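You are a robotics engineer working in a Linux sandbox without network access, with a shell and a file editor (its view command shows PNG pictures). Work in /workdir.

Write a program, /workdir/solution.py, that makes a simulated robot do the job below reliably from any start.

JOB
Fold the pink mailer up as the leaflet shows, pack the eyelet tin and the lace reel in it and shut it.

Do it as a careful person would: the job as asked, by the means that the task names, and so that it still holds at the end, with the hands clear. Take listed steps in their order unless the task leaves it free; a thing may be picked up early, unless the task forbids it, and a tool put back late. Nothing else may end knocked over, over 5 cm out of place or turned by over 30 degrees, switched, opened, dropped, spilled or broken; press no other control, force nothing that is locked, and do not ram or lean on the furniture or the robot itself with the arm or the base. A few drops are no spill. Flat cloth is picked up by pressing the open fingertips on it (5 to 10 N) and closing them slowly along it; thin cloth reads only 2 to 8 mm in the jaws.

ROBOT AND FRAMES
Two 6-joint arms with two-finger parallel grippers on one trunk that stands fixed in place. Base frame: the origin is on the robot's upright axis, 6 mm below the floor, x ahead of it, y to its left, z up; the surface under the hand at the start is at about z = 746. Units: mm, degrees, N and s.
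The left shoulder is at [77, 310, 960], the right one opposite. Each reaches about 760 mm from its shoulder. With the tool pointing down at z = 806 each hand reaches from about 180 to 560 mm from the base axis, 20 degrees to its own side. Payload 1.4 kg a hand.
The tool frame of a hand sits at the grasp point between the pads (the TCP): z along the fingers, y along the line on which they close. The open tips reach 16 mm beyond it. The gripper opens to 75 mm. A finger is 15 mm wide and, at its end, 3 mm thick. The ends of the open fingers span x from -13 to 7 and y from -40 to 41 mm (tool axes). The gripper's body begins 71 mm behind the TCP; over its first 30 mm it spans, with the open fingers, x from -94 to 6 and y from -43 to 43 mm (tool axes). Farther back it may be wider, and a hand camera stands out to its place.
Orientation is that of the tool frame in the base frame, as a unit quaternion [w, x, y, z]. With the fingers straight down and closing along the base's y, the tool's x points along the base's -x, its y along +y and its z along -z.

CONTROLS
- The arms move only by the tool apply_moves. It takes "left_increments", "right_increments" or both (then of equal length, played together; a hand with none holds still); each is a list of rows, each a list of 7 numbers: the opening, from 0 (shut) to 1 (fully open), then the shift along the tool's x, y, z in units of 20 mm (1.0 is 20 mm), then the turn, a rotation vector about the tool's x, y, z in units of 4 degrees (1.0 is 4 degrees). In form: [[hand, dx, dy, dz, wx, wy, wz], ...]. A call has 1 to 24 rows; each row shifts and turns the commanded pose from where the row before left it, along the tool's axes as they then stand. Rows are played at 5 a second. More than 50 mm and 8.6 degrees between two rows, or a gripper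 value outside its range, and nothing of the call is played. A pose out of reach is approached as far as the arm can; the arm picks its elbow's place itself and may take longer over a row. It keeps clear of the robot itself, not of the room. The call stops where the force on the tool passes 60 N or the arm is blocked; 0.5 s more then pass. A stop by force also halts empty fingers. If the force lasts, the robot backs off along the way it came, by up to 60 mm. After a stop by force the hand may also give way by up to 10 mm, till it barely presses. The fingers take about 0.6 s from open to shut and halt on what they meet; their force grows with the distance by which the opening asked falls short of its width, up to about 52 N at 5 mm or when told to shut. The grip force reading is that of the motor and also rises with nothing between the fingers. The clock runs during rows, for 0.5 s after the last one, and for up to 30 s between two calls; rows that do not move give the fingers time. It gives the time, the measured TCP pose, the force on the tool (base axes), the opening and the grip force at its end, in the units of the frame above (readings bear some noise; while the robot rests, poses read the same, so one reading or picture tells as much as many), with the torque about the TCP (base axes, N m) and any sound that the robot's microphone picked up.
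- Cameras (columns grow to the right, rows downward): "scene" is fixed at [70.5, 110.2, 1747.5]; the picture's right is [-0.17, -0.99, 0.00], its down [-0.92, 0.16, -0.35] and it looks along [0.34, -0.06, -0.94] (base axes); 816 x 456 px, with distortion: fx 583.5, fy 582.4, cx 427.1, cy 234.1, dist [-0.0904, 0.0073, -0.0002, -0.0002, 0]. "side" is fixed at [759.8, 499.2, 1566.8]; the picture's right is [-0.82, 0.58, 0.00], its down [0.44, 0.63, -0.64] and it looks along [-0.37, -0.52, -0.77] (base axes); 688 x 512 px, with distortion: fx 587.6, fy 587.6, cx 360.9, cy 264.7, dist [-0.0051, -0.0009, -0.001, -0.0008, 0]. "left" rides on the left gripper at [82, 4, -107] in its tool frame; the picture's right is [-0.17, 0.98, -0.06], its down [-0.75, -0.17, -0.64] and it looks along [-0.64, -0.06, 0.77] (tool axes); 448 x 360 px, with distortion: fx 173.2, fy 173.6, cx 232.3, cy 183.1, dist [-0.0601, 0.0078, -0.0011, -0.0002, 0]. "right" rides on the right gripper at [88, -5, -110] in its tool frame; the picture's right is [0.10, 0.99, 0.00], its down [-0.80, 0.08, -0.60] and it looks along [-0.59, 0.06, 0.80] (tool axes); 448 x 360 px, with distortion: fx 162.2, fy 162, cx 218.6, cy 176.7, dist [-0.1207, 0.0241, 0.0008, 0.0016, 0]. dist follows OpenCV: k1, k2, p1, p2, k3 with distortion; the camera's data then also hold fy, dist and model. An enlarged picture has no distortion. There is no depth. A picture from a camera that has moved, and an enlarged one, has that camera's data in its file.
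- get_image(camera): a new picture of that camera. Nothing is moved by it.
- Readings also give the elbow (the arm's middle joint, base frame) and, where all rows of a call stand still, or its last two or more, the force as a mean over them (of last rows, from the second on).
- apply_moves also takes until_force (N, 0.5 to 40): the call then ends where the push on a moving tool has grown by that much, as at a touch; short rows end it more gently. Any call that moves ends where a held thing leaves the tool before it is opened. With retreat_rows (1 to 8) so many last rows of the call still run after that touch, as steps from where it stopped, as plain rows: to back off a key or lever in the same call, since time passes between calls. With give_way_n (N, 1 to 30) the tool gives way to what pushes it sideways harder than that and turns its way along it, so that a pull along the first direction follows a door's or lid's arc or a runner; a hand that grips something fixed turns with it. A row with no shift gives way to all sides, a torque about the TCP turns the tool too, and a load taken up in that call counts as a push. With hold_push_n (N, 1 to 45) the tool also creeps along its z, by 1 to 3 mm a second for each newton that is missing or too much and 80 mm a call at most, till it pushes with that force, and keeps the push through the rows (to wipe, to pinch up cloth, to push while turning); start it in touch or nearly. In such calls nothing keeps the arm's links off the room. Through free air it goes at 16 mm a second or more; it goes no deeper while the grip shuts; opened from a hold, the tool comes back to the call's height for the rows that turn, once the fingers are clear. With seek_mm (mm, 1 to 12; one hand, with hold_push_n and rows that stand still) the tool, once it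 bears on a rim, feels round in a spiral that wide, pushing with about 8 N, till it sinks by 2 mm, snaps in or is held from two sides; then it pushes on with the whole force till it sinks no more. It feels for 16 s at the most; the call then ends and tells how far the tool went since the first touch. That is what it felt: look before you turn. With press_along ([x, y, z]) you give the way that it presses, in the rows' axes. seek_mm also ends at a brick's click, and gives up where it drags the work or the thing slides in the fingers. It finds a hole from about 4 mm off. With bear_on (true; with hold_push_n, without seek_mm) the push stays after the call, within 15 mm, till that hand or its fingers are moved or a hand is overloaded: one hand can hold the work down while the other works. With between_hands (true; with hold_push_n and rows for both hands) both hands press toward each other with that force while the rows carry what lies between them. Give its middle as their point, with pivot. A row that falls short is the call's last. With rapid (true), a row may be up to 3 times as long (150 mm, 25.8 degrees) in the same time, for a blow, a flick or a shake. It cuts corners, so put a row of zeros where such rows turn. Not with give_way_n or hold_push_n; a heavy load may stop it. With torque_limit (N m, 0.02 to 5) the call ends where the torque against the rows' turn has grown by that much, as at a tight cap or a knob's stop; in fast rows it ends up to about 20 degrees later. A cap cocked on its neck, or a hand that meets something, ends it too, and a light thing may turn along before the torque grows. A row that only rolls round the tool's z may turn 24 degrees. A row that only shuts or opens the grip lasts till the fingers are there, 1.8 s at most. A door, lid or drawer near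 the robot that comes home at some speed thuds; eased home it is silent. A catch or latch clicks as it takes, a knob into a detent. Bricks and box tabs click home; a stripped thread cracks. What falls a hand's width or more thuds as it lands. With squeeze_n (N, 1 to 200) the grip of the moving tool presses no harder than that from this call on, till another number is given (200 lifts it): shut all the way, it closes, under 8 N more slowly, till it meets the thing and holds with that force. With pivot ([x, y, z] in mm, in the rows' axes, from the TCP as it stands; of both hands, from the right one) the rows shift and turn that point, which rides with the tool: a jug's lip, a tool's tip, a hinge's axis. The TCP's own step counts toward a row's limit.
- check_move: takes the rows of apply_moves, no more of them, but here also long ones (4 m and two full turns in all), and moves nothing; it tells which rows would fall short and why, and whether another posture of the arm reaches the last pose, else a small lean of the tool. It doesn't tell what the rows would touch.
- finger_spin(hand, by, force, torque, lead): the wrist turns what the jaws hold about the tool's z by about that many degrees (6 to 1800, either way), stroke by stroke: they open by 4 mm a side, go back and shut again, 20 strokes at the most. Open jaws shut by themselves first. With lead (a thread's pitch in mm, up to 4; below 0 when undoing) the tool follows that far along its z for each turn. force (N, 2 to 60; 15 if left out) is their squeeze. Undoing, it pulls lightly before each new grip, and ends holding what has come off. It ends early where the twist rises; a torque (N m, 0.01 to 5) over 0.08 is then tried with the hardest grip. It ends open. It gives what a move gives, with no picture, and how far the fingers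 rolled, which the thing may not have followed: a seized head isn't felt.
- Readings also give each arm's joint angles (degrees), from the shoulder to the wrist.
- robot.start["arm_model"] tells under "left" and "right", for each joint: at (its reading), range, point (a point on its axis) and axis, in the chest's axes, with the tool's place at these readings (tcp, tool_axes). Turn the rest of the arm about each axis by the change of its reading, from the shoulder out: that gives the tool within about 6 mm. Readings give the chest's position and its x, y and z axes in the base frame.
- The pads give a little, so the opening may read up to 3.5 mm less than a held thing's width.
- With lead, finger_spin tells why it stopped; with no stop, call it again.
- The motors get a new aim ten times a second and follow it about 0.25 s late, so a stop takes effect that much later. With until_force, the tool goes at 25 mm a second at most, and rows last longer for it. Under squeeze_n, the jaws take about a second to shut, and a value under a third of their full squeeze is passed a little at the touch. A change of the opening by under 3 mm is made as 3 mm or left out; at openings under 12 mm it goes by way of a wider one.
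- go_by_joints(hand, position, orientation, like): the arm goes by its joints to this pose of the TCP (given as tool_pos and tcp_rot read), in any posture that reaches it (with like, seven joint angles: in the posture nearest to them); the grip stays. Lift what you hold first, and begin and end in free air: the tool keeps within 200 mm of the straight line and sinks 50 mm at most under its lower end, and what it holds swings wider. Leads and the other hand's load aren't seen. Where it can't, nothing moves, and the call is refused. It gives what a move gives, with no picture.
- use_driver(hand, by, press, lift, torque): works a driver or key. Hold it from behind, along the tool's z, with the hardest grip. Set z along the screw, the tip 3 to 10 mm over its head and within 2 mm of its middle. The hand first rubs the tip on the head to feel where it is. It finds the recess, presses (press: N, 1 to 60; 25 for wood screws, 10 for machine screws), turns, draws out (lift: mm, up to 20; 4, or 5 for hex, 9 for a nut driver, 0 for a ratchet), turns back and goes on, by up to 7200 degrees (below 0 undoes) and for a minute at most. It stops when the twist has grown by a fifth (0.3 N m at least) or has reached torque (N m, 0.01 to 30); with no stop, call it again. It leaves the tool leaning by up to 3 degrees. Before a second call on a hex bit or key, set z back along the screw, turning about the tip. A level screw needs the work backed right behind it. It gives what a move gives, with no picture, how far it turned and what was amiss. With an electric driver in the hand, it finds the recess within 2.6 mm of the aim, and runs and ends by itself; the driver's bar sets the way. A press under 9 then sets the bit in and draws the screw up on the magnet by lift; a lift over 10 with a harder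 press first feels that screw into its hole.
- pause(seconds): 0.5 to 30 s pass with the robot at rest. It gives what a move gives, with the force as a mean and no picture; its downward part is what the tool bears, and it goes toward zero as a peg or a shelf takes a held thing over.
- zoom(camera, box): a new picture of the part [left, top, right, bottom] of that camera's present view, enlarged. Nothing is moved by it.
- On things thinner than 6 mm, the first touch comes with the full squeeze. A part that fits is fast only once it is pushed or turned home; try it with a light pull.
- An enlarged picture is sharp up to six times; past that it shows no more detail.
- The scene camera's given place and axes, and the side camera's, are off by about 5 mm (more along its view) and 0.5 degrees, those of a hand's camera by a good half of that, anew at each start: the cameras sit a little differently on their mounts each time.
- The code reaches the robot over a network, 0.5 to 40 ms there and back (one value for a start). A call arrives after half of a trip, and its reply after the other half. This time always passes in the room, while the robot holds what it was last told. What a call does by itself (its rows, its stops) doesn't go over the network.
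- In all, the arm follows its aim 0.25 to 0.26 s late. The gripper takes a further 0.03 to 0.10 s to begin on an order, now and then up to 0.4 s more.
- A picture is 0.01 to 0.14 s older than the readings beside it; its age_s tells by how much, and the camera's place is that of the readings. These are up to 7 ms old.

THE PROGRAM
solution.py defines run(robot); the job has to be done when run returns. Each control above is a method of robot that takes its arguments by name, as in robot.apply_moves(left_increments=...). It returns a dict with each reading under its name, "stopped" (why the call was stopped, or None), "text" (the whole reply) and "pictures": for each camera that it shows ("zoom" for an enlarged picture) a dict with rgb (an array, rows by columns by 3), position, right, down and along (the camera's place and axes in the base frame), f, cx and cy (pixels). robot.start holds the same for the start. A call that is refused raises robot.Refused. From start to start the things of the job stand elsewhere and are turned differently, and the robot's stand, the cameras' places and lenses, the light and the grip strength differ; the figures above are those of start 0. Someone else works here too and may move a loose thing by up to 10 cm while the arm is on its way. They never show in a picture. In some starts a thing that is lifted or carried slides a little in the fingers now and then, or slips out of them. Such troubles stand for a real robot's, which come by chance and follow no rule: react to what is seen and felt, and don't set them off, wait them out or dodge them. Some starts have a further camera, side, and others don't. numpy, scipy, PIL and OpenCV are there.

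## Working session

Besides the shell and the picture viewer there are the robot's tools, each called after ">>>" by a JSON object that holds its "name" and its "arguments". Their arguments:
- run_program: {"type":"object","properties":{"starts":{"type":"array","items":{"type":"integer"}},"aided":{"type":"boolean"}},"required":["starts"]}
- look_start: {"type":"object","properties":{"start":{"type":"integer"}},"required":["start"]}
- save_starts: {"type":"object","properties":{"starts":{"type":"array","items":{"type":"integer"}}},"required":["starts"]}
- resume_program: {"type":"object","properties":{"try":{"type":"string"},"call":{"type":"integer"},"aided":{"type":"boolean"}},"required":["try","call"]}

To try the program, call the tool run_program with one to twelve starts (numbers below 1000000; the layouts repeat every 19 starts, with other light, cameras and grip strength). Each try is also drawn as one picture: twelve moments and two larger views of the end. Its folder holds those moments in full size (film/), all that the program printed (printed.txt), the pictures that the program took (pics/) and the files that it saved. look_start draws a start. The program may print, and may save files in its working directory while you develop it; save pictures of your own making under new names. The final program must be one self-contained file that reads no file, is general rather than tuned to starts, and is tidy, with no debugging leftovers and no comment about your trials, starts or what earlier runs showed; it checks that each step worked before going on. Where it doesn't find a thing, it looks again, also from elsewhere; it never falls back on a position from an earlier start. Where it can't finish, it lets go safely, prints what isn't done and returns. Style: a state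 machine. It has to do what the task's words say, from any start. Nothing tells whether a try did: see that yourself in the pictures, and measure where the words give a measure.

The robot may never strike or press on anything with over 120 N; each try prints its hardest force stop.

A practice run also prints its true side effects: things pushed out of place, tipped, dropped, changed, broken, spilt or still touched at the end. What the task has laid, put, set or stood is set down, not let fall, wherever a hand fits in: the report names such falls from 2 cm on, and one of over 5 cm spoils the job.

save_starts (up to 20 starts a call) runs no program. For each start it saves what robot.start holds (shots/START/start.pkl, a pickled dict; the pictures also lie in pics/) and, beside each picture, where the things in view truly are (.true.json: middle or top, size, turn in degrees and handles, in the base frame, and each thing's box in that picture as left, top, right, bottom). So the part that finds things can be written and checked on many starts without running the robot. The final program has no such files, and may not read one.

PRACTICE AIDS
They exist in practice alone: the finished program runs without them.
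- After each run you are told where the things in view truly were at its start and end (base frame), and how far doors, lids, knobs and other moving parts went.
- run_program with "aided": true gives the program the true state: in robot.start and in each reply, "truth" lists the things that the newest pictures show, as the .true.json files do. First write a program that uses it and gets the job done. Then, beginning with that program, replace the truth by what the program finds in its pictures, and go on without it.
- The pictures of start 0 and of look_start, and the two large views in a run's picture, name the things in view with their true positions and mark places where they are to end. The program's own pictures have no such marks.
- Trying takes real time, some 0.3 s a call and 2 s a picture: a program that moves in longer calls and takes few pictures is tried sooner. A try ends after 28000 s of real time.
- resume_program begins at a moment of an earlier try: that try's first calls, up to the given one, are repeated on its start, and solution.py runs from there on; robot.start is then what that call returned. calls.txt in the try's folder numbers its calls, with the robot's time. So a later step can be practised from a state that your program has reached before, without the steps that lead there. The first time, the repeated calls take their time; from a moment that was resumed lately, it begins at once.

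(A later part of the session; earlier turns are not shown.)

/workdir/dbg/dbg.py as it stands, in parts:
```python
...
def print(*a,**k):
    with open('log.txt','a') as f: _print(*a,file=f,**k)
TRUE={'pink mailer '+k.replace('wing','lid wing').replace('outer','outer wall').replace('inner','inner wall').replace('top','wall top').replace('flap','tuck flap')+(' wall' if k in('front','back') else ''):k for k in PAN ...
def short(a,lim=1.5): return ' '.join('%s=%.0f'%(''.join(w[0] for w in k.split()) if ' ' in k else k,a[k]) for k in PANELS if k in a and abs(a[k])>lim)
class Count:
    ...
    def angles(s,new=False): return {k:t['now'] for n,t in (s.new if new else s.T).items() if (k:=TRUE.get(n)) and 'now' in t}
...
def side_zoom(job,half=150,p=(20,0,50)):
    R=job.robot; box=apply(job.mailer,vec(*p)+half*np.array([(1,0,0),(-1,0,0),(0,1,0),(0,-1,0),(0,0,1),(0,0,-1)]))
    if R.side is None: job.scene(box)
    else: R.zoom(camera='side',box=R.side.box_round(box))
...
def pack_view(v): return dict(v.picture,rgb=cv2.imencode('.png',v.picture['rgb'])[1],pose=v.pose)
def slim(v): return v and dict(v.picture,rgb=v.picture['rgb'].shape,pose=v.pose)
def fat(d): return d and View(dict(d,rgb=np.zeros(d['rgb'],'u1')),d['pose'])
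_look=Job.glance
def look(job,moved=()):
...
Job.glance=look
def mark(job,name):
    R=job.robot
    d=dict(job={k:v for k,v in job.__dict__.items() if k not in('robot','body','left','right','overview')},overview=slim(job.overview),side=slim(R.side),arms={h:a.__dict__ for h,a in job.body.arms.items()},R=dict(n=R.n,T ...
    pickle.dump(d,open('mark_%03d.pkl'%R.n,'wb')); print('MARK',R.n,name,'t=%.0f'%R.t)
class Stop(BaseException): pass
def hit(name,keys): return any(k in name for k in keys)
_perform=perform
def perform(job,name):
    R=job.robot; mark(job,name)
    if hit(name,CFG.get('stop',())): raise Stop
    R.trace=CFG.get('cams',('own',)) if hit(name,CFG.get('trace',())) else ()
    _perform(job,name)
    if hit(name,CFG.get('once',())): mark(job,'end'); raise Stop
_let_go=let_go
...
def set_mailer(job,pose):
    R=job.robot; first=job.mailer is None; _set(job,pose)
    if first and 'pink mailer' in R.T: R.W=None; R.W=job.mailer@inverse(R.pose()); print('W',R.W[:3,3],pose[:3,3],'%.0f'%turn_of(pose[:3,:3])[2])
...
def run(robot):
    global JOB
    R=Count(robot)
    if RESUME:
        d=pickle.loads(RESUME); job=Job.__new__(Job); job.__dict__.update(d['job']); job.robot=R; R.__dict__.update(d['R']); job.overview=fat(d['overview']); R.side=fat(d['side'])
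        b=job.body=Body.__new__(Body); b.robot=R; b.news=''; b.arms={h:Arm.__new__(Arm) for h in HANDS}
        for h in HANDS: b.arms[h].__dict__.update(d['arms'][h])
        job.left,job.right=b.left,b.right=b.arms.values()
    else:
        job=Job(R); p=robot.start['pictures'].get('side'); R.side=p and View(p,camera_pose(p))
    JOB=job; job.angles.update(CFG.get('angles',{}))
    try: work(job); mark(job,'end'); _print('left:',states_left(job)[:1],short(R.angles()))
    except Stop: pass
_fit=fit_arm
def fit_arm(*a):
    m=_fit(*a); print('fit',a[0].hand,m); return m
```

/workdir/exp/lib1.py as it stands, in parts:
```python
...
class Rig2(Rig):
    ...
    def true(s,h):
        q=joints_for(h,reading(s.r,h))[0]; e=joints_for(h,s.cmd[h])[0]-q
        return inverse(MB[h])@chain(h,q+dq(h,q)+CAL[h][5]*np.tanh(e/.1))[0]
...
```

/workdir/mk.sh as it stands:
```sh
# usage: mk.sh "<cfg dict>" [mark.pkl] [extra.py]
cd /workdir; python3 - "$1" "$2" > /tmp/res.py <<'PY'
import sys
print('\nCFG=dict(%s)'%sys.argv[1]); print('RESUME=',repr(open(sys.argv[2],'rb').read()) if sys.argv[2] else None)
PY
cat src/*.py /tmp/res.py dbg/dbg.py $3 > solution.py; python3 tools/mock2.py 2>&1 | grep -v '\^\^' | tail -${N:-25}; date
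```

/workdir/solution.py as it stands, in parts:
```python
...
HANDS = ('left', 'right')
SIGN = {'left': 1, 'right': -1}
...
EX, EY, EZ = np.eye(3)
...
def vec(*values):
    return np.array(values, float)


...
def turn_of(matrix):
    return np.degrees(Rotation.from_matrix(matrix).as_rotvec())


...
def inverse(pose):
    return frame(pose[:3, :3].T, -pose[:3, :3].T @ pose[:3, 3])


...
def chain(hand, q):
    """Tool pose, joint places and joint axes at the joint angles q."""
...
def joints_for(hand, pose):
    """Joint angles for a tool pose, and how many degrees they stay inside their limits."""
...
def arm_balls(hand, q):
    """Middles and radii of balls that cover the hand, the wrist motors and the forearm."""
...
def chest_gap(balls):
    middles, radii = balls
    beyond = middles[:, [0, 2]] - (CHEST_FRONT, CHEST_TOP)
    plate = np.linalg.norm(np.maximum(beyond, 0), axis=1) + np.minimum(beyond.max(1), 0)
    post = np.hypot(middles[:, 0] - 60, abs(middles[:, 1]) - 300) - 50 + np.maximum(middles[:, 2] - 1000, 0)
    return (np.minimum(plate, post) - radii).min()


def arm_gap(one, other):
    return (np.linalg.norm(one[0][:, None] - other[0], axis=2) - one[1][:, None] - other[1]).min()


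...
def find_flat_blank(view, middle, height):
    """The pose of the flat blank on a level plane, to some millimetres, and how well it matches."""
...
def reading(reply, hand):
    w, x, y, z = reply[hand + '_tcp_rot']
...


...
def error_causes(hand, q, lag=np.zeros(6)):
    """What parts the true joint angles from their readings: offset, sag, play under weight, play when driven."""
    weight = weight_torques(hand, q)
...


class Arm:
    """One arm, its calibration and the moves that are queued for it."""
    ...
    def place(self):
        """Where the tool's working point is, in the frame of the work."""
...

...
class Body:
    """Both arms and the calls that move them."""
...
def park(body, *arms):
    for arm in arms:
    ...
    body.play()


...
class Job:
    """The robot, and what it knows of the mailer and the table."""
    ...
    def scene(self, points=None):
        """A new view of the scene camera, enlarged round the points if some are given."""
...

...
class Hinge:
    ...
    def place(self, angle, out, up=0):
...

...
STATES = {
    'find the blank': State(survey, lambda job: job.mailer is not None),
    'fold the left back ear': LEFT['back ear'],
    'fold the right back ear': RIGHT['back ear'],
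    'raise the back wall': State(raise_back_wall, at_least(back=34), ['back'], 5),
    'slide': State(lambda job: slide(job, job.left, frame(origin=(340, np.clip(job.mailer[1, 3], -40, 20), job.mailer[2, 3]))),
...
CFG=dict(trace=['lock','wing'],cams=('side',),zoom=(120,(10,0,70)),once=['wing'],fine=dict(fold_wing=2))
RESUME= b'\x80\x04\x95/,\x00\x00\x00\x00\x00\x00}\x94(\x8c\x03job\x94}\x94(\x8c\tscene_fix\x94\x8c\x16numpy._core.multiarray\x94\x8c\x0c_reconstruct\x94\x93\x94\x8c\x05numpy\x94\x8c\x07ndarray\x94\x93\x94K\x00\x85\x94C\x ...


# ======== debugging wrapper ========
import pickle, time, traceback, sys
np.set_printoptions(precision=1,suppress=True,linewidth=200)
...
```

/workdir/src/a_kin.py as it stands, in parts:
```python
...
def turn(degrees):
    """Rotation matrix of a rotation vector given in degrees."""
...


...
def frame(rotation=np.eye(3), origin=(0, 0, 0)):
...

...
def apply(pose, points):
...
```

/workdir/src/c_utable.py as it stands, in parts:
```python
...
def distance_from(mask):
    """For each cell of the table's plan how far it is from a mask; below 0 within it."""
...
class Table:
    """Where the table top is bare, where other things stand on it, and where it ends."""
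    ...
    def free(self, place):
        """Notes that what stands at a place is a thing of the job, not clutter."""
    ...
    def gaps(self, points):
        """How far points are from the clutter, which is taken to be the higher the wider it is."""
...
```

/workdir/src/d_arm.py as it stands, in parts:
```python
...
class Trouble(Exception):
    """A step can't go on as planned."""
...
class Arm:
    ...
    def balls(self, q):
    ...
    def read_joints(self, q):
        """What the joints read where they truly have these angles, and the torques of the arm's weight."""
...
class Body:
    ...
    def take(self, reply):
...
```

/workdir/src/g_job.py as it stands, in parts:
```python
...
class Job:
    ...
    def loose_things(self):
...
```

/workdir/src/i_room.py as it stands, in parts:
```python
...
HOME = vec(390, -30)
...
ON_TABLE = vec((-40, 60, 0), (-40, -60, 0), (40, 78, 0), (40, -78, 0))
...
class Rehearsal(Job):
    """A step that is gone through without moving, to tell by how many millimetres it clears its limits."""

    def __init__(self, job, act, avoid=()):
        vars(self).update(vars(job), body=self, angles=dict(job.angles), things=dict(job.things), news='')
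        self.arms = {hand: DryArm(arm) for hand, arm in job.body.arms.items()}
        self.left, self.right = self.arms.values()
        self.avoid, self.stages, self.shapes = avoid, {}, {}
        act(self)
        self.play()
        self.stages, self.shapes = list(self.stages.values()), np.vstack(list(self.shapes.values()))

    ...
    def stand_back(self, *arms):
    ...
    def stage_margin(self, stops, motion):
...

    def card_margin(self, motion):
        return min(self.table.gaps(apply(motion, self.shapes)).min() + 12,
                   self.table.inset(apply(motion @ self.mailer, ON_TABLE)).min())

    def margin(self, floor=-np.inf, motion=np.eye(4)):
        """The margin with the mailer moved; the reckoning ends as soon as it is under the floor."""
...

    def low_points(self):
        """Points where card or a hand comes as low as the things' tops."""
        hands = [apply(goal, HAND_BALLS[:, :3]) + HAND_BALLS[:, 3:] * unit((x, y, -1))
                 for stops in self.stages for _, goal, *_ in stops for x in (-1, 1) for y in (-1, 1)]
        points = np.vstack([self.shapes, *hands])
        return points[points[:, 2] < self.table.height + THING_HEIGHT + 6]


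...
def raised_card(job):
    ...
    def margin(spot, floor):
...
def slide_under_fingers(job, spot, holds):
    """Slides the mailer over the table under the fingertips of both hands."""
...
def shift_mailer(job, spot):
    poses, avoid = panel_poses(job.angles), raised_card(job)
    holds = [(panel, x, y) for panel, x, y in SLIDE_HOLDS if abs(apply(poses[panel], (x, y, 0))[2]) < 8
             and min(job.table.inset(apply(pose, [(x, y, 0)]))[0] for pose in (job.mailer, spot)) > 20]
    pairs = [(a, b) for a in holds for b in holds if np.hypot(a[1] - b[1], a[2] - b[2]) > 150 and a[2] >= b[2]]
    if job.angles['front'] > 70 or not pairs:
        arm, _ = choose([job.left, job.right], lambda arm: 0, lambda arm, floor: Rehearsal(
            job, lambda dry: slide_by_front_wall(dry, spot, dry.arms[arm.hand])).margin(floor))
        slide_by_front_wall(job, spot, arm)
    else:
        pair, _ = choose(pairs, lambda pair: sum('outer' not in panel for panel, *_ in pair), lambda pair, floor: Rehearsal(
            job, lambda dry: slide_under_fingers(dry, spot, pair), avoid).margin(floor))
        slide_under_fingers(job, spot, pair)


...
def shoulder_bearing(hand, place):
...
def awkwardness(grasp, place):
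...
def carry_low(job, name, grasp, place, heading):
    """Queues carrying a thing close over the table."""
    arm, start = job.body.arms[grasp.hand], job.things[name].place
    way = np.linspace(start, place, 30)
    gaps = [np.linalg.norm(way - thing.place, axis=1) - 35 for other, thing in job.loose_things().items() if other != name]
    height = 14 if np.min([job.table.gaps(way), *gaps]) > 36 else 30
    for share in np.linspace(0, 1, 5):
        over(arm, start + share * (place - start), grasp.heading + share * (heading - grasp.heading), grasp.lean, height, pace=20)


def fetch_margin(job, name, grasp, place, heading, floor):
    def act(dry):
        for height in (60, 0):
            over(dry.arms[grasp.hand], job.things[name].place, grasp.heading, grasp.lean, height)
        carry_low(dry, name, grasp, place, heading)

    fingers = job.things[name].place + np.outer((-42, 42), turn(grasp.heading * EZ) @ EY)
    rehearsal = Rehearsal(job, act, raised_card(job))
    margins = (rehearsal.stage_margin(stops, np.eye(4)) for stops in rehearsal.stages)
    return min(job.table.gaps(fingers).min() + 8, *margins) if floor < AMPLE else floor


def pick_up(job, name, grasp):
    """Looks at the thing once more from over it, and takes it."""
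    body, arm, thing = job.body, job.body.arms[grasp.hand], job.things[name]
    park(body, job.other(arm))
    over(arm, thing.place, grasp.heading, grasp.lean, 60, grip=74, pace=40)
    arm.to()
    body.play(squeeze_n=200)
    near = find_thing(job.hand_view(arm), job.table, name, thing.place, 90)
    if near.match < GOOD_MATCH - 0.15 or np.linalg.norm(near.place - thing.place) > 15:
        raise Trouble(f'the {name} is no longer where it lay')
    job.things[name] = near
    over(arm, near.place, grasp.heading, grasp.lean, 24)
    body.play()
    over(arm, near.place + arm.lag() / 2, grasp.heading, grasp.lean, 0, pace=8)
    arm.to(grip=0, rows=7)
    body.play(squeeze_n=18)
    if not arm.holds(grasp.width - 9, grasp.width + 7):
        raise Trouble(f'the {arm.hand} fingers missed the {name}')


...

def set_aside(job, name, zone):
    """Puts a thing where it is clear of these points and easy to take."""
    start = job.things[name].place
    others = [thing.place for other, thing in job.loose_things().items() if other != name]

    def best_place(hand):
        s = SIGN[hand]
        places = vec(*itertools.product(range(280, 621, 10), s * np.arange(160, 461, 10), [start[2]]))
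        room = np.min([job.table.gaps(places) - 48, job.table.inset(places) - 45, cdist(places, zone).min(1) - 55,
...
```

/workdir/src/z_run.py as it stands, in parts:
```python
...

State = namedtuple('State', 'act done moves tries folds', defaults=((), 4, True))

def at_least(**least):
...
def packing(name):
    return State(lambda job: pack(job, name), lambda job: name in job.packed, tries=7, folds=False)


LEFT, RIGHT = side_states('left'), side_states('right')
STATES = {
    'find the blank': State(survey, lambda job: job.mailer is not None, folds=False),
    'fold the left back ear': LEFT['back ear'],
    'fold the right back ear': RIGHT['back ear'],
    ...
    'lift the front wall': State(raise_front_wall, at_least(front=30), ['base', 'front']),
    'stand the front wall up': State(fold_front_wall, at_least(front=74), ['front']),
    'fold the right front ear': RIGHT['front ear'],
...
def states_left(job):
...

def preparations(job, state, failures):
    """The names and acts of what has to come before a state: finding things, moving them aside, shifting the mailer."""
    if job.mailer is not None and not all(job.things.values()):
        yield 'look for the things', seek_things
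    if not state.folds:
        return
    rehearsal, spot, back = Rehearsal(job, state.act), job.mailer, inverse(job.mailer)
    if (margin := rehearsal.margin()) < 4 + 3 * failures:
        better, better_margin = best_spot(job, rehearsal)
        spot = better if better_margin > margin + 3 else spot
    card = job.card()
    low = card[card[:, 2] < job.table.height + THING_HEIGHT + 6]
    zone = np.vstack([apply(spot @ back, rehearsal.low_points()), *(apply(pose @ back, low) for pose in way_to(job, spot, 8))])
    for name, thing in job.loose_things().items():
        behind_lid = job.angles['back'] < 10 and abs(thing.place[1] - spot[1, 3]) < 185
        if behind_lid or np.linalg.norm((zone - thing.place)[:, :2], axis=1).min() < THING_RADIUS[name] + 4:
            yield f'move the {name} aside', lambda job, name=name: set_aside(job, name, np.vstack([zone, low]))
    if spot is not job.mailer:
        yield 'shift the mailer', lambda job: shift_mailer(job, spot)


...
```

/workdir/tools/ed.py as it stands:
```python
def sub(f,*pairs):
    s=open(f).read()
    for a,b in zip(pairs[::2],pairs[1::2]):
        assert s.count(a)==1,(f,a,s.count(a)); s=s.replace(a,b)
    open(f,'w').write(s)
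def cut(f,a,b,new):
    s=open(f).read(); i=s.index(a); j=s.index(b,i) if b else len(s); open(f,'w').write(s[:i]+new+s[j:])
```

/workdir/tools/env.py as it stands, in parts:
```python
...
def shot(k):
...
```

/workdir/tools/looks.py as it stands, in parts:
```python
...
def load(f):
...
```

```bash
cd /workdir; python3 - <<'E'
exec(open('/workdir/tools/ed.py').read())
cut('dbg/dbg.py',"_look=Job.glance","def mark(",'''_see=Job.see_mailer
def see(job,moved):
    R=job.robot; R.new={}
    if R.T or CFG.get('sides'): side_zoom(job,130)
    pose,ang,views=_see(job,moved); aided='pink mailer' in R.T
    pickle.dump(dict(views=[pack_view(v) for v in views],moved=moved,angles=dict(job.angles),mailer=job.mailer,true=R.angles(True) if aided else ang,pose=R.pose() if aided else pose,T=R.T,W=R.W,things={k:t and tuple(t) for k,t in job.things.items()}),open('look_%03d.pkl'%R.n,'wb'))
    txt='  see %d (%.0f,%.0f,%.0f) %s'%(R.n,*pose[:2,3],turn_of(pose[:3,:3])[2],short({k:a for k,a in ang.items() if k in moved or abs(a-job.angles[k])>6},-1))
    if aided:
        d=inverse(pose)@R.pose(); bad={k:a for k,a in R.angles(True).items() if abs(a-ang[k])>6 and k.split()[-1] not in('top','inner')}
        if bad: txt+=' TRUE '+short(bad,-1)
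        if np.hypot(*d[:2,3])>2.6 or abs(d[1,0])>.03 or R.T['pink mailer']['tilt']: txt+=' POSE %s %.0f tilt %s'%(d[:3,3].round(),turn_of(d[:3,:3])[2],R.T['pink mailer']['tilt'])
    print(txt); return pose,ang,views
Job.see_mailer=see
_find=find_thing
def find_thing(view,table,name,*near):
    t=_find(view,table,name,*near); R=JOB.robot; old=JOB.things[name]; e=(t.place-R.pose(name)[:3,3])[:2] if name in R.T else vec(0,0)
    if not old or t.match<.7 or np.linalg.norm(t.place-old.place)>8 or np.hypot(*e)>6 or near and near[1]<100: print('  thing',R.n,name[-4:],'%.2f'%t.match,t.place[:2].round(),'%.0f'%t.yaw,'err',e.round())
    return t
_choose=choose
def choose(options,cost,margin):
    t=time.process_time(); o,m=_choose(options,cost,margin); f=traceback.extract_stack()[-2].name
    print('  choose',f,'(%.0f,%.0f,%.0f)'%(*o[:2,3],turn_of(o[:3,:3])[2]) if f=='best_spot' else '%s h%.0f l%.0f w%.0f a%.0f'%o if isinstance(o,Grasp) else getattr(o,'hand',o),'m=%.0f %.0fs'%(m,time.process_time()-t)); return o,m
''')
cut('dbg/dbg.py',"def mark(","class Stop",'''def mark(job,name):
    R=job.robot; T=job.table
    d=dict(job={k:v for k,v in job.__dict__.items() if k not in('robot','body','left','right','overview','table','things')},things={k:t and tuple(t) for k,t in job.things.items()},table=T and (T.height,*(cv2.imencode('.png',m.astype('u1'))[1] for m in (T.clutter,T.from_edge<0))),overview=slim(job.overview),side=slim(R.side),arms={h:a.__dict__ for h,a in job.body.arms.items()},R=dict(n=R.n,T=R.T,W=R.W),name=name)
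    pickle.dump(d,open('mark_%03d.pkl'%R.n,'wb')); print('MARK',R.n,name,'t=%.0f'%R.t)
def restore(d,R):
    job=Job.__new__(Job); job.__dict__.update(d['job']); job.robot=R; R.__dict__.update(d['R']); job.overview=fat(d['overview']); R.side=fat(d['side'])
    job.things={k:t and Thing(*t) for k,t in d['things'].items()}; T=job.table=Table.__new__(Table); T.height=d['table'][0]; T.clutter,off=(cv2.imdecode(m,0) for m in d['table'][1:]); T.from_clutter,T.from_edge=distance_from(T.clutter),distance_from(off)
    b=job.body=Body.__new__(Body); b.robot=R; b.news=''; b.arms={h:Arm.__new__(Arm) for h in HANDS}
    for h in HANDS: b.arms[h].__dict__.update(d['arms'][h])
    job.left,job.right=b.left,b.right=b.arms.values(); return job
''')
sub('dbg/dbg.py',"def perform(job,name):","def perform(job,name,*a):","_perform(job,name)\n","_perform(job,name,*a)\n","m=_fit(*a); print('fit',a[0].hand,m); return m","m=_fit(*a); print('fit',a[0].hand,m[1],m[0][0][0]); return m")
cut('dbg/dbg.py',"        d=pickle.loads(RESUME)","    else:\n        job=Job(R)","        job=restore(pickle.loads(RESUME),R)\n")
E
cat > tools/mock2.py <<'E'
"""dry run of solution.py: kinematic checks and clearances. args: layout number or mark.pkl"""
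import sys,pickle,os,traceback,json,glob; sys.path[:0]=['/workdir','/workdir/tools']; ARG=(sys.argv[1:] or ['3'])[0]; PK=os.path.abspath(ARG) if 'pkl' in ARG else None; K=0 if PK else int(ARG); os.chdir('/tmp'); os.environ['OMP_NUM_THREADS']='1'
import solution as S, numpy as np, hand as H
from scipy.spatial.transform import Rotation
if PK: S.RESUME=open(PK,'rb').read()
QUIET=os.environ.get('Q')
S.print=lambda *a,**k: print(*a) if a[0] in('TROUBLE','  choose') or ': ' in a[0] else None
class R:
    Refused=FloatingPointError
    def __init__(s):
        s.start=pickle.load(open(f'/workdir/shots/{K}/start.pkl','rb')); s.r={k:v for k,v in s.start.items() if k!='pictures'}; s.r['text']=''; s.T={h:S.reading(s.r,h) for h in S.HANDS}; s.t=0
    def apply_moves(s,**k):
        s.r=dict(s.r); s.t+=.5+.2*max(len(k.get(h+'_increments',[])) for h in S.HANDS)
        for h,a in S.JOB.body.arms.items():
            T=S.chain(h,a.q)[0]; q=Rotation.from_matrix(T[:3,:3]).as_quat(); s.r[h+'_tcp_rot']=[q[3],*q[:3]]; s.r[h+'_tool_pos']=T[:3,3]; s.r[h+'_gripper_width']=a.grip or (46 if 'pack' in S.CUR else 0)
        return s.r
    def pause(s,seconds): s.t+=seconds; return s.r
    def get_image(s,**k): return dict(s.r,pictures=s.start['pictures'])
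    def zoom(s,camera,box): return dict(s.r,pictures={'zoom':s.start['pictures'][camera]})
_p=S._play; SEEN=set()
def play(b,**o):
    job=S.JOB; worst={}; paths=[[q for *_,q in a.queue] or [a.q] for a in b.arms.values()]
    for i in range(max(map(len,paths))): worst['arms']=min(worst.get('arms',99),S.arm_gap(*(a.balls(2*q-a.read_joints(q)[0]) for a,p in zip(b.arms.values(),paths) for q in [p[min(i,len(p)-1)]])))
    for h,a in b.arms.items():
        for e in a.queue:
            aim,g,q=e; qt=q+(a.errors*S.error_causes(h,q)).sum(0); P=S.inverse(job.mailer)@a.stand@S.chain(h,qt)[0]; qa,room=S.joints_for(h,aim); fast=id(aim) in FAST
            m=H.gaps(P,round(g/3)*3,job.angles,tip=17 if fast else -10) if fast or not QUIET else {'low':99}; m['low']-=15; m['chest']=S.chest_gap(S.arm_balls(h,qa))-22; m['room']=room+3
            mid,rad=a.balls(qt); m['clutter']=(job.table.gaps(mid)-rad).min()+12
            for k,v in m.items(): k=h[0]+' '+k+'!'*(fast and k in S.PANELS); worst[k]=min(worst.get(k,99),v)
    w={k:round(v) for k,v in worst.items() if v<3 and (S.CUR,k) not in SEEN}; SEEN.update((S.CUR,k) for k in w)
    if w: print('  warn',' '.join('%s:%d'%(f.name,f.lineno) for f in traceback.extract_stack() if f.name not in('play','<module>','run','<lambda>','work','perform')),w)
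    _p(b,**o)
FAST={}; _to=S.Arm.to
def to(a,*x,**k):
    n=len(a.queue); _to(a,*x,**k)
    if k.get('pace')==40 and type(a) is S.Arm: FAST.update({id(e[0]):e for e in a.queue[n:]})
S.Arm.to=to
S._play=play; S.Body.check_apart=lambda s:None; S.Arm.holds=lambda *a:True; S.peek=lambda *a:None; S.mark=lambda j,n:(None if QUIET and n in S.STATES else print(n),setattr(S,'CUR',n))
S.Job.see_mailer=lambda j,m:(j.mailer,j.angles,[None]); S.find_thing=lambda v,t,n,*a:S.JOB.things[n]
def survey(job):
    th={t['name']:t for f in glob.glob(f'/workdir/shots/{K}/pics/*.true.json') for t in json.load(open(f))['things']}; m=th['pink mailer']; v=job.overview=job.scene()
    M,_=S.find_flat_blank(v,S.vec(400,0),m['centre'][2]); job.table=S.Table(v,M); job.set_mailer(M)
    for n in job.things: t=job.things[n]=S.Thing(1,S.vec(*(th[n]['centre']+M[:3,3]-m['centre'])[:2],job.table.height),th[n]['yaw'],1); job.table.free(t.place)
    S.park(job.body,job.left,job.right)
S.STATES['find the blank']=S.STATES['find the blank']._replace(act=survey)
r=R(); S.run(r); print('mock time',round(r.t))
E
time N=90 sh mk.sh ""
```

```text
find the blank
  choose best_spot (350,-30,0) m=10 1s
move the eyelet tin aside
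  choose set_aside left h-23 l30 w42 a10 m=10 0s
  choose best_spot (350,-30,0) m=10 1s
shift the mailer
  choose shift_mailer (('left outer', 0, 115), ('right outer', 0, -115)) m=10 0s
fold the left back ear
fold the right back ear
raise the back wall
raise the back wall
lift the front wall
  warn look:938 {'r front': 0}
stand the front wall up
fold the right front ear
  warn fold_front_ear:1298 hold_front_wall:1233 pinch:1032 {'l front': 1}
  warn fold_front_ear:1299 sweep_flat:1280 lead:1252 {'r right front ear': -1}
  warn fold_front_ear:1299 sweep_flat:1288 {'r front': -1}
fold the left front ear
  warn fold_front_ear:1298 hold_front_wall:1233 pinch:1032 {'r front': -1}
  warn fold_front_ear:1299 sweep_flat:1280 lead:1252 {'l left front ear': -1}
  warn fold_front_ear:1299 sweep_flat:1288 {'l front': -1}
raise the left outer wall
  warn lift_side_wall:1319 hold_front_wall:1233 pinch:1032 {'r front': -1}
  choose best_spot (420,-30,0) m=10 0s
shift the mailer
  choose shift_mailer left m=10 0s
  warn shift_mailer:1609 slide_by_front_wall:1592 hold_front_wall:1231 {'l left inner!': -1}
  warn shift_mailer:1609 slide_by_front_wall:1592 hold_front_wall:1233 pinch:1032 {'l front': -1}
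lock the left inner wall
Traceback (most recent call last):
  File "/workdir/tools/mock2.py", line 46, in <module>
    r=R(); S.run(r); print('mock time',round(r.t))
  File "/workdir/solution.py", line 2139, in run
    try: work(job); mark(job,'end'); _print('left:',states_left(job)[:1],short(R.angles()))
  File "/workdir/solution.py", line 2014, in work
    perform(job, name, state.act, state.moves)
  File "/workdir/solution.py", line 2121, in perform
    _perform(job,name,*a)
  File "/workdir/solution.py", line 1992, in perform
    act(job)
  File "/workdir/solution.py", line 1902, in <lambda>
    return lambda job: act(job, job.body.arms[hand])
  File "/workdir/solution.py", line 1428, in lock_side_wall
    job.glance(['back'])
  File "/workdir/solution.py", line 933, in glance
    self.angles[crease] = angles[crease]
TypeError: unhashable type: 'list'
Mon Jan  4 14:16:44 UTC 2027
real	0m27.108s
user	0m26.765s
sys	0m0.175s
```

```bash
cd /workdir; sed -i "s/job.glance(\['back'\])/job.glance('back')/" src/h_fold.py; cat > tools/window.py <<'E'
exec(open('/workdir/tools/env.py').read())
class R: start=shot(0)[0]; Refused=KeyError
class T:
    height=740.5
    def gaps(p): return np.full(len(p),99.)
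    inset=gaps
AMPLE=30
job=Job(R); job.table=T; job.set_mailer(frame(origin=(390,-30,742)))
G=[(x,-30,0) for x in (290,320,350,370,390,410,430,450)]+[(400,y,a) for y,a in((-110,0),(-70,0),(10,0),(50,0),(-30,-10),(-30,10))]+[(340,y,a) for y,a in((-110,0),(70,0),(-30,-15),(-30,15))]
print(' '*14,*['%4d'%g[0] for g in G]);print(' '*14,*['%4d'%g[1] for g in G]);print(' '*14,*['%4d'%g[2] for g in G])
N=list(STATES); N.insert(3,N[3])
for n in N:
    if not STATES[n].folds: continue
    r=Rehearsal(job,STATES[n].act); print(n[-14:],*['%4d'%r.margin(motion=frame(turn(a*EZ),(x,y,742))@inverse(job.mailer)) for x,y,a in G]); job.angles=r.angles
E
python3 tools/window.py
```

```text
                290  320  350  370  390  410  430  450  400  400  400  400  400  400  340  340  340  340
                -30  -30  -30  -30  -30  -30  -30  -30 -110  -70   10   50  -30  -30 -110   70  -30  -30
                  0    0    0    0    0    0    0    0    0    0    0    0  -10   10    0    0  -15   15
 left back ear   30   30   17    1  -15  -31  -48  -65  -70  -46   -2   15  -37  -15  -26   30    3   30
right back ear   30   30   30   30   15   -1  -19  -37   30   24  -12  -34   21   -5   30    0   30   30
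 the back wall  -14   14   22    5  -14  -30  -49  -67    1  -14  -37  -55    1  -42   30  -14   18    1
 the back wall  -36   -6   22   14   -4  -18  -36  -54   11    1  -25  -43   11  -28   11  -16   -1   11
the front wall   -2   18   30   30   30   30   24    6   13   30   30   30   23   30    8   30   23   30
 front wall up  -16    5   18   18   18   18   18   18   18   18   18   18   18   18   18   18    4   18
ight front ear  -30   -1   18   18   18   18   18   18   18   18   18   18   18   18   18   18  -16   18
left front ear  -30   -1   18   18   18   18   18   18   18   18   18   18   18   18   18   18   18  -16
eft outer wall  -41  -22    6   26   30   30   30   30   30   30   30   30   30    9   -3   -3   28  -41
eft inner wall  -51  -37   -9    1    4    8    8   -9    7    6    8   -1   11    2  -16  -23   -3  -29
ght outer wall  -41  -22    6   26   30   30   30   30   30   30   30   30    9   30   -3   -3  -41   30
ght inner wall  -46  -39  -12    6   20   22   24   26   30   27   15    9    5   30  -24  -17  -32    0
 the left wing   30   30   30   30   29   23   14    1    7   17   30   30   16   -6   20   30   30    7
the right wing   30   30   30   30   30   30   30   14   23   30   30   30   18   12   30   30   28   22
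 the tuck flap   -1    1    6   10   15   19   23    7    0    7   27   20   23    9  -23   30   22    0
shut the lid  -20    6   26   21   14    6  -10  -32   -5    3    0  -16   30  -28   10   19   24   -6
```

```bash
cd /workdir; python3 - <<'E'
exec(open('/workdir/tools/ed.py').read())
sub('src/z_run.py',"State = namedtuple('State', 'act done moves tries folds', defaults=((), 4, True))","""# What a state does, how to tell that it is done, the creases that it moves, how often it is tried,
# and for how many states from this one on the mailer's place is chosen.
State = namedtuple('State', 'act done moves tries plans', defaults=((), 4, 1))""","tries=7, folds=False","tries=7, plans=0","is not None, folds=False","is not None, plans=0",
"at_least(front=74), ['front'])","at_least(front=74), ['front'], plans=7)",
"""    if not state.folds:
        return
    rehearsal, spot, back = Rehearsal(job, state.act), job.mailer, inverse(job.mailer)
""","""    if not state.plans:
        return
    coming = [STATES[name] for name in states_left(job)[:1 if failures else state.plans]]
    rehearsal = Rehearsal(job, *(state.act for state in coming if state.plans))
    spot, back = job.mailer, inverse(job.mailer)
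""")
sub('src/i_room.py',"def __init__(self, job, act, avoid=()):","def __init__(self, job, *acts, avoid=()):","""        act(self)
        self.play()
""","""        for act in acts:
            act(self)
            self.stand_back(self.left, self.right)
            self.play()
""","slide_under_fingers(dry, spot, pair), avoid)","slide_under_fingers(dry, spot, pair), avoid=avoid)","Rehearsal(job, act, raised_card(job))","Rehearsal(job, act, avoid=raised_card(job))")
E
N=200 sh mk.sh "" | sed -n '/lift the front/,/stand the/p;/raise the left/,$p'
```

```text
lift the front wall
  warn look:938 {'r front': 0}
  choose best_spot (400,-130,5) m=8 21s
shift the mailer
  choose shift_mailer (('base', -30, 0), ('right inner', 0, -175)) m=5 0s
  warn shift_mailer:1615 slide_under_fingers:1587 {'l front': -1, 'l left front ear': -1, 'r front': 0, 'r right front ear': -1}
stand the front wall up
raise the left outer wall
  warn lift_side_wall:1319 hold_front_wall:1233 pinch:1032 {'r front': -1}
lock the left inner wall
  warn lock_side_wall:1432 roll_side_wall:1383 {'l left inner': -1}
  warn lock_side_wall:1432 roll_side_wall:1392 {'l left front ear': -1, 'l left back ear': 2}
  warn lock_side_wall:1433 press_tab_home:1411 {'l left inner!': -1}
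raise the right outer wall
  warn lift_side_wall:1319 hold_front_wall:1233 pinch:1032 {'l front': -1}
lock the right inner wall
  warn lock_side_wall:1430 hold_front_wall:1233 pinch:1032 {'l front': -1}
  warn lock_side_wall:1432 roll_side_wall:1383 {'r right inner': -1}
  warn lock_side_wall:1432 roll_side_wall:1392 {'r right front ear': -1, 'r right back ear': 2}
  warn lock_side_wall:1433 press_tab_home:1411 {'r right inner!': -1}
pack the eyelet tin
  choose pack_grasp left h-33 l35 w42 a0 m=10 0s
  warn pack:1759 carry_out:1699 {'l clutter': -11}
  warn look:938 {'l left front ear': 2, 'l left top': 1, 'l left inner': 1}
pack the lace reel
  choose pack_grasp right h-3 l35 w49 a0 m=10 0s
  warn look:938 {'r right front ear': 2, 'r right top': 1, 'r right inner': 1}
  choose best_spot (390,-30,0) m=10 0s
shift the mailer
  choose shift_mailer left m=10 0s
fold the left wing
  warn fold_wing:1795 take_lid:1790 pinch:1032 {'r lid': 2, 'r flap': -2}
  warn fold_wing:1798 sweep_flat:1280 lead:1252 {'l left wing': -1}
  warn fold_wing:1798 sweep_flat:1288 {'l flap': -1, 'l lid': -1}
fold the right wing
  warn fold_wing:1795 take_lid:1790 pinch:1032 {'l lid': 2, 'l flap': -2}
  warn fold_wing:1798 sweep_flat:1280 lead:1252 {'r right wing': -1}
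  warn fold_wing:1798 sweep_flat:1288 {'r flap': -1, 'r lid': -1}
crease the tuck flap
  warn crease_flap:1830 take_lid:1790 pinch:1032 {'r flap': -1}
shut the lid
  warn tuck_flap:1868 {'r flap': -1}
end
left: [] 
mock time 674
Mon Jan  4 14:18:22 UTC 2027
```

```bash
cd /workdir; N=1 sh mk.sh "trace=['aside','shift','pack'],cams=('own','side'),zoom=(170,(30,0,30))"; for k in 4 5 6 7 8 10 12 14 16 17; do echo $k; done | xargs -P2 -I{} sh -c 'Q=1 python3 tools/mock2.py {} > /tmp/m{}.txt 2>&1'; for k in 4 5 6 7 8 10 12 14 16 17; do echo "== $k"; grep -v "inner!': -1}\|^end\|^left: \[\]\|^mock\|^shift\|^move" /tmp/m$k.txt | sed 's/  choose //' | tr -d "'" | uniq | tr '\n' ';'; echo; done
```

```text
mock time 674
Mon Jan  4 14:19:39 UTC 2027
== 4
best_spot (370,-10,0) m=10 0s;set_aside right h10 l30 w49 a0 m=10 0s;best_spot (370,-10,0) m=10 0s;shift_mailer ((left outer, 0, 115), (right outer, 0, -115)) m=10 0s;best_spot (370,-50,0) m=10 0s;shift_mailer ((left outer, 0, 115), (right outer, 0, -115)) m=10 0s;best_spot (420,-30,0) m=10 2s;shift_mailer ((left outer, 0, 115), (right inner, 0, -175)) m=10 0s;pack_grasp None m=-inf 0s;set_aside left h40 l45 w42 a20 m=10 0s;pack_grasp left h-110 l35 w42 a10 m=10 0s;pack_grasp right h0 l35 w49 a0 m=10 0s;best_spot (390,-30,0) m=10 0s;shift_mailer left m=10 0s;
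== 5
best_spot (330,-50,0) m=10 2s;set_aside right h40 l30 w49 a0 m=10 0s;best_spot (330,-50,0) m=10 2s;shift_mailer ((left back ear, 75, 95), (right back ear, 75, -95)) m=10 0s;best_spot (380,-30,0) m=10 0s;shift_mailer ((left inner, 0, 175), (base, -30, 0)) m=10 0s;best_spot (360,-50,0) m=10 0s;shift_mailer ((left outer, 0, 115), (right outer, 0, -115)) m=10 0s;best_spot (420,-30,0) m=10 2s;shift_mailer ((left outer, 0, 115), (right inner, 0, -175)) m=10 0s;pack_grasp left h-57 l35 w42 a0 m=10 0s;pack_grasp right h0 l35 w49 a0 m=10 0s;best_spot (390,-30,0) m=10 0s;shift_mailer left m=10 0s;
== 6
set_aside right h24 l38 w42 a0 m=10 0s;best_spot (390,-30,0) m=10 0s;set_aside right h24 l30 w42 a0 m=-18 0s;  warn set_aside:1731 carry_out:1699 {r clutter: -29};best_spot (390,-30,0) m=10 0s;shift_mailer ((left outer, 0, 115), (right outer, 0, -115)) m=10 0s;best_spot (390,-30,-10) m=10 0s;shift_mailer ((left outer, 0, 115), (right outer, 0, -115)) m=10 0s;best_spot (410,-30,-5) m=10 2s;shift_mailer ((left outer, 0, 115), (right outer, 0, -115)) m=10 0s;pack_grasp right h24 l35 w42 a0 m=-2 0s;  warn pack:1759 carry_out:1699 {r clutter: -13};pack_grasp left h15 l35 w49 a0 m=10 0s;
== 7
best_spot (310,-30,0) m=10 1s;shift_mailer ((left outer, 0, 115), (lid, 150, 0)) m=10 0s;best_spot (380,-30,0) m=10 0s;shift_mailer ((left outer, 0, 115), (right outer, 0, -115)) m=10 0s;best_spot (310,-10,5) m=10 1s;set_aside left h-57 l30 w42 a0 m=10 0s;best_spot (310,-10,5) m=10 1s;shift_mailer ((left outer, 0, 115), (right outer, 0, -115)) m=10 0s;best_spot (420,-10,0) m=10 2s;shift_mailer ((left inner, 0, 175), (right inner, 0, -175)) m=5 0s;  warn lift_side_wall:1328 {l clutter: 0};pack_grasp left h-57 l35 w42 a0 m=10 0s;pack_grasp right h-81 l35 w49 a0 m=10 0s;best_spot (390,-30,0) m=10 0s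;shift_mailer left m=10 0s;
== 8
set_aside right h48 l38 w42 a0 m=9 0s;  warn set_aside:1731 carry_out:1699 {r clutter: -5};best_spot (350,-10,0) m=10 1s;set_aside right h48 l20 w42 a0 m=10 0s;best_spot (350,-10,0) m=10 1s;set_aside right h48 l20 w42 a0 m=10 0s;best_spot (350,-10,0) m=10 1s;set_aside right h48 l20 w42 a0 m=10 0s;best_spot (350,-10,0) m=10 1s;shift_mailer ((left outer, 0, 115), (right outer, 0, -115)) m=10 0s;set_aside right h48 l20 w42 a0 m=10 0s;best_spot (380,-10,-5) m=8 4s;shift_mailer ((left outer, 0, 115), (right outer, 0, -115)) m=8 0s;pack_grasp right h68 l35 w42 a20 m=0 0s;  warn pack:1757 pick_up:1692 {r clutter: 0};pack_grasp left h15 l35 w49 a0 m=10 0s;
== 10
best_spot (370,-10,0) m=10 0s;set_aside right h17 l30 w49 a0 m=10 0s;best_spot (370,-10,0) m=10 0s;shift_mailer ((left outer, 0, 115), (right outer, 0, -115)) m=10 0s;best_spot (370,-50,0) m=10 0s;shift_mailer ((left outer, 0, 115), (right outer, 0, -115)) m=10 0s;best_spot (420,-30,0) m=10 2s;shift_mailer ((left outer, 0, 115), (right inner, 0, -175)) m=10 0s;pack_grasp left h35 l35 w42 a20 m=10 0s;pack_grasp right h-3 l35 w49 a0 m=10 0s;best_spot (390,-30,0) m=10 0s;shift_mailer left m=10 0s;
== 12
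best_spot (370,-10,0) m=10 0s;set_aside left h-1 l30 w42 a0 m=10 0s;best_spot (370,-10,0) m=10 0s;set_aside left h-1 l30 w42 a0 m=10 0s;best_spot (370,-10,0) m=10 0s;set_aside left h-1 l30 w42 a0 m=10 0s;best_spot (370,-10,0) m=10 0s;shift_mailer ((left outer, 0, 115), (right back ear, 75, -95)) m=10 0s;set_aside left h-1 l30 w42 a0 m=10 0s;best_spot (370,-50,0) m=10 0s;shift_mailer ((left outer, 0, 115), (right outer, 0, -115)) m=10 0s;best_spot (420,-30,0) m=10 2s;shift_mailer ((left outer, 0, 115), (right inner, 0, -175)) m=10 0s;pack_grasp left h-1 l35 w42 a0 m=10 0s;pack_grasp right h50 l35 w49 a0 m=10 0s;best_spot (390,-30,0) m=10 0s;shift_mailer left m=10 0s;
== 14
best_spot (390,-30,-5) m=10 0s;shift_mailer ((front, -80, 60), (right outer, 0, -115)) m=4 0s;best_spot (340,-30,0) m=10 0s;shift_mailer ((left outer, 0, 115), (right outer, 0, -115)) m=10 0s;best_spot (420,-30,0) m=10 2s;set_aside right h109 l30 w42 a0 m=10 0s;best_spot (420,-30,0) m=10 2s;shift_mailer ((left outer, 0, 115), (right outer, 0, -115)) m=8 0s;pack_grasp right h-61 l35 w42 a10 m=10 0s;pack_grasp left h-3 l35 w49 a0 m=10 0s;best_spot (390,-30,0) m=10 0s;shift_mailer left m=10 0s;
== 16
best_spot (370,-10,0) m=10 0s;set_aside right h9 l30 w49 a0 m=10 0s;best_spot (370,-10,0) m=10 0s;shift_mailer ((left outer, 0, 115), (right outer, 0, -115)) m=10 0s;best_spot (370,-50,0) m=10 0s;shift_mailer ((left outer, 0, 115), (right outer, 0, -115)) m=10 0s;best_spot (420,-30,0) m=10 2s;shift_mailer ((left outer, 0, 115), (right inner, 0, -175)) m=10 0s;pack_grasp left h20 l35 w42 a0 m=10 0s;pack_grasp right h-1 l35 w49 a0 m=10 0s;best_spot (390,-30,0) m=10 0s;shift_mailer left m=10 0s;
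== 17
set_aside left h-8 l30 w42 a0 m=10 0s;best_spot (390,-30,0) m=10 0s;set_aside right h14 l30 w49 a0 m=10 0s;best_spot (390,-30,0) m=10 0s;shift_mailer ((left outer, 0, 115), (right outer, 0, -115)) m=10 0s;best_spot (370,-50,0) m=10 0s;shift_mailer ((left outer, 0, 115), (right outer, 0, -115)) m=10 0s;best_spot (420,-30,0) m=10 2s;shift_mailer ((left outer, 0, 115), (right inner, 0, -175)) m=10 0s;pack_grasp left h-8 l35 w42 a0 m=10 0s;pack_grasp right h4 l35 w49 a0 m=10 0s;best_spot (390,-30,0) m=10 0s;shift_mailer left m=10 0s;
```

```bash
cd /workdir; python3 - <<'E'
exec(open('/workdir/tools/ed.py').read())
cut('src/i_room.py',"def set_aside","    pick_up(job, name, grasp)\n    carry_low(job, name, grasp, place, heading)\n    over",'''def side_places(job, name, hand, zone):
    """A few places for a thing on one side of the mailer, and the worth of each."""
    start, s = job.things[name].place, SIGN[hand]
    places = vec(*itertools.product(range(280, 651, 10), HOME[1] + s * np.arange(190, 461, 10), [start[2]]))
    zone = np.vstack([zone, *(DOT_POINTS + (*HOME + (x, 0), start[2]) for x in (-30, 30))])
    room = np.min([job.table.gaps(places) - 45, job.table.inset(places) - 45, cdist(places, zone).min(1) - 50,
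                   *(np.linalg.norm(places - thing.place, axis=1) - 100
                     for other, thing in job.loose_things().items() if other != name)], 0)
    far = np.linalg.norm(places[:, :2] - HOME - (110, 260 * s), axis=1) + 0.3 * np.linalg.norm(places - start, axis=1)
    worth = np.minimum(room, AMPLE) - far / 25
    for _ in range(4):
        yield (place := places[worth.argmax()]), worth.max()
        worth[np.linalg.norm(places - place, axis=1) < 50] = -1e3


def set_aside(job, name, zone):
    """Puts a thing where it is clear of these points and easy to take."""
    places = {hand: list(side_places(job, name, hand, zone)) for hand in HANDS}
    ways = [(grasp, place, shoulder_bearing(grasp.hand, place) - 45 * SIGN[grasp.hand] * (grasp.width > 55), worth)
            for grasp in grasps(job, name, (10, 20, 30, 38, 45)) for place, worth in places[grasp.hand]]
    if not ways:
        raise Trouble(f'the {name} is out of reach')
    (grasp, place, heading, _), _ = choose(ways, lambda way: awkwardness(way[0], job.things[name].place) - way[3] + AMPLE,
                                           lambda way, floor: fetch_margin(job, name, *way[:3], floor))
    arm = job.body.arms[grasp.hand]
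''')
sub('src/i_room.py',"height = 14 if np.min([job.table.gaps(way), *gaps]) > 36 else 30","height = np.interp(np.min([job.table.gaps(way), *gaps]), (-30, -10, 35, 36), (48, 30, 30, 14))",
'''    rehearsal = Rehearsal(job, act, avoid=raised_card(job))
    margins = (rehearsal.stage_margin(stops, np.eye(4)) for stops in rehearsal.stages)
    return min(job.table.gaps(fingers).min() + 8, *margins) if floor < AMPLE else floor
''','''    return Rehearsal(job, act, avoid=raised_card(job)).arm_margin(job.table.gaps(fingers).min() + 8, floor)
''')
cut('src/i_room.py',"    def card_margin","    def low_points",'''    def arm_margin(self, margin, floor, motion=np.eye(4)):
        """The least of a margin and those of the arms; the reckoning ends as soon as it is under the floor."""
        for index, stops in enumerate(list(self.stages)):
            if margin <= floor:
                break
            if (less := self.stage_margin(stops, motion)) < margin:
                margin = less
                self.stages.insert(0, self.stages.pop(index))
        return margin

    def margin(self, floor=-np.inf, motion=np.eye(4)):
        """The margin of card and arms, with the mailer moved."""
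        return self.arm_margin(min(self.table.gaps(apply(motion, self.shapes)).min() + 12,
                                   self.table.inset(apply(motion @ self.mailer, ON_TABLE)).min()), floor, motion)

''')
sub('src/i_room.py',"list(self.stages.values()), np.vstack(list(self.shapes.values()))","list(self.stages.values()), np.unique(np.vstack(list(self.shapes.values())).round(), axis=0)")
sub('src/z_run.py',"'fold the left back ear': LEFT['back ear'],","'fold the left back ear': LEFT['back ear']._replace(plans=4),",
"behind_lid = job.angles['back'] < 10 and abs(thing.place[1] - spot[1, 3]) < 185","behind_lid = job.angles['back'] < 60 and abs(thing.place[1] - HOME[1]) < 170",
"""    coming = [STATES[name] for name in states_left(job)[:1 if failures else state.plans]]
    rehearsal = Rehearsal(job, *(state.act for state in coming if state.plans))
""","""    coming = [STATES[name] for name in states_left(job)[:1 if failures else state.plans]]
    rehearsal = Rehearsal(job, *(unless_done(later) for later in coming for _ in range(2) if later.plans))
""","def preparations(","""def unless_done(state):
    return lambda job: state.done(job) or state.act(job)


def preparations(""")
E
cat > ml.sh <<'E'
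cd /workdir; for k in $*; do echo $k; done | xargs -P2 -I{} sh -c 'Q=1 python3 tools/mock2.py {} > /tmp/m{}.txt 2>&1'; for k in $*; do printf "$k: "; grep -v "inner!': -1}\|^end\|^left: \[\]\|^mock\|^shift\|^move" /tmp/m$k.txt | sed 's/  choose //;s/shift_mailer.*m=/shift m=/;s/ m=10//;s/ [0-3]s$//;s/best_spot //' | tr -d "'" | uniq | tr '\n' ';'; echo; done
E
N=1 sh mk.sh "trace=['aside','shift','pack'],cams=('own','side'),zoom=(170,(30,0,30))"; sh ml.sh 3 4 5 6 7 8 10 12 13 14 16 17
```

```text
mock time 670
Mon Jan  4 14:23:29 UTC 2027
3: (340,-50,0);set_aside (Grasp(hand=left, heading=-23.0, lean=30, width=42, askew=10), array([610. , 230. , 742.5]), np.float64(-7.253194612725333), np.float64(-6.945160185870708));(340,-50,0);shift;(410,-110,-5) 7s;shift m=-16;pack_grasp left h-33 l35 w42 a0;pack_grasp right h-3 l35 w49 a0;(390,-30,0);shift;
4: (360,-30,0) m=9;set_aside (Grasp(hand=right, heading=10.0, lean=30, width=49, askew=0), array([ 510. , -280. ,  741.5]), np.float64(2.5448043798130953), np.float64(7.701986661519378));(360,-30,0) m=9;shift;(420,-30,0);shift;pack_grasp None m=-inf;set_aside (Grasp(hand=left, heading=40.0, lean=45, width=42, askew=20), array([530. , 180. , 741.5]), np.float64(-14.322719978203553), np.float64(5.360309119863306));pack_grasp left h-110 l35 w42 a10;pack_grasp right h0 l35 w49 a0;(390,-30,0);shift;
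5: (340,-70,5) 7s;set_aside (Grasp(hand=right, heading=40.0, lean=30, width=49, askew=0), array([ 520. , -280. ,  732.5]), np.float64(2.489552921999156), np.float64(5.421260118687275));(340,-70,5) 7s;shift;(420,-30,0);shift m=2;pack_grasp left h-57 l35 w42 a0;pack_grasp right h0 l35 w49 a0;(390,-30,0);shift;
6: (370,30,-15);set_aside (Grasp(hand=right, heading=24.0, lean=38, width=42, askew=0), array([ 500. , -490. ,  740.5]), np.float64(-23.355564859286005), np.float64(-4.239273034577025));  warn set_aside:1730 carry_out:1697 {r clutter: -26};(370,30,-15);shift m=-0;  warn shift_mailer:1615 slide_under_fingers:1581 {r room: 3};(410,-30,-5);shift m=-5;pack_grasp right h24 l35 w42 a0;pack_grasp left h15 l35 w49 a0;
7: (320,-10,15) 6s;set_aside (Grasp(hand=left, heading=-57.0, lean=30, width=42, askew=0), array([550. , 180. , 733.5]), np.float64(-13.76078511179124), np.float64(6.324318486064826));(320,-10,15) 6s;shift m=8;(420,-10,0);shift m=-1;  warn lift_side_wall:1328 {l clutter: 0};pack_grasp left h-57 l35 w42 a0;pack_grasp right h-81 l35 w49 a0;(390,-30,0);shift;
8: (350,-10,0);set_aside (Grasp(hand=right, heading=38.0, lean=30, width=42, askew=10), array([ 650. , -230. ,  738.5]), np.float64(6.766174822553061), np.float64(0.4903455869561846));(350,-10,0);shift;(380,-10,-5) m=8 4s;shift m=8;pack_grasp right h48 l35 w42 a0;pack_grasp left h15 l35 w49 a0;
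10: (360,-30,0);set_aside (Grasp(hand=right, heading=17.0, lean=30, width=49, askew=0), array([ 500. , -290. ,  736.5]), np.float64(1.3019526725788753), np.float64(7.674970967923196));(360,-30,0);shift;(420,-30,0);shift;pack_grasp left h35 l35 w42 a20;pack_grasp right h-3 l35 w49 a0;(390,-30,0);shift;
12: (360,-30,0);set_aside (Grasp(hand=left, heading=-1.0, lean=30, width=42, askew=0), array([620. , 160. , 730.5]), np.float64(-14.036243467926479), np.float64(3.324444735928779));(360,-30,0);shift;(420,-30,0);shift;pack_grasp left h-1 l35 w42 a0;pack_grasp right h50 l35 w49 a0;(390,-30,0);shift;
13: (350,-10,0);set_aside (Grasp(hand=right, heading=-39.0, lean=30, width=42, askew=0), array([ 530. , -220. ,  744.5]), np.float64(9.659893078442336), np.float64(5.177042227415549));(350,-10,0);shift;(410,10,0) m=8;shift;pack_grasp right h-39 l35 w42 a0;pack_grasp left h3 l35 w49 a0;(390,-30,0);shift;
14: (340,-30,0);shift;(420,-30,0);set_aside (Grasp(hand=right, heading=109.0, lean=30, width=42, askew=0), array([ 500. , -290. ,  736.5]), np.float64(1.3019526725788753), np.float64(9.146648958517071));(420,-30,0);shift m=8;pack_grasp right h-61 l35 w42 a10;pack_grasp left h-3 l35 w49 a0;(390,-30,0);shift;
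16: (360,-30,0);set_aside (Grasp(hand=right, heading=9.0, lean=30, width=49, askew=0), array([ 570. , -260. ,  734.5]), np.float64(4.484606009544626), np.float64(5.834920003656997));(360,-30,0);shift;(420,-30,0);shift;pack_grasp left h20 l35 w42 a0;pack_grasp right h9 l35 w49 a0;(390,-30,0);shift;
17: (350,-30,0);set_aside (Grasp(hand=right, heading=14.0, lean=30, width=49, askew=0), array([ 500. , -290. ,  740.5]), np.float64(1.3019526725788753), np.float64(8.868876664549793));(350,-30,0);shift;(420,-30,0);shift;pack_grasp left h-8 l35 w42 a0;pack_grasp right h4 l35 w49 a0;(390,-30,0);shift;
```

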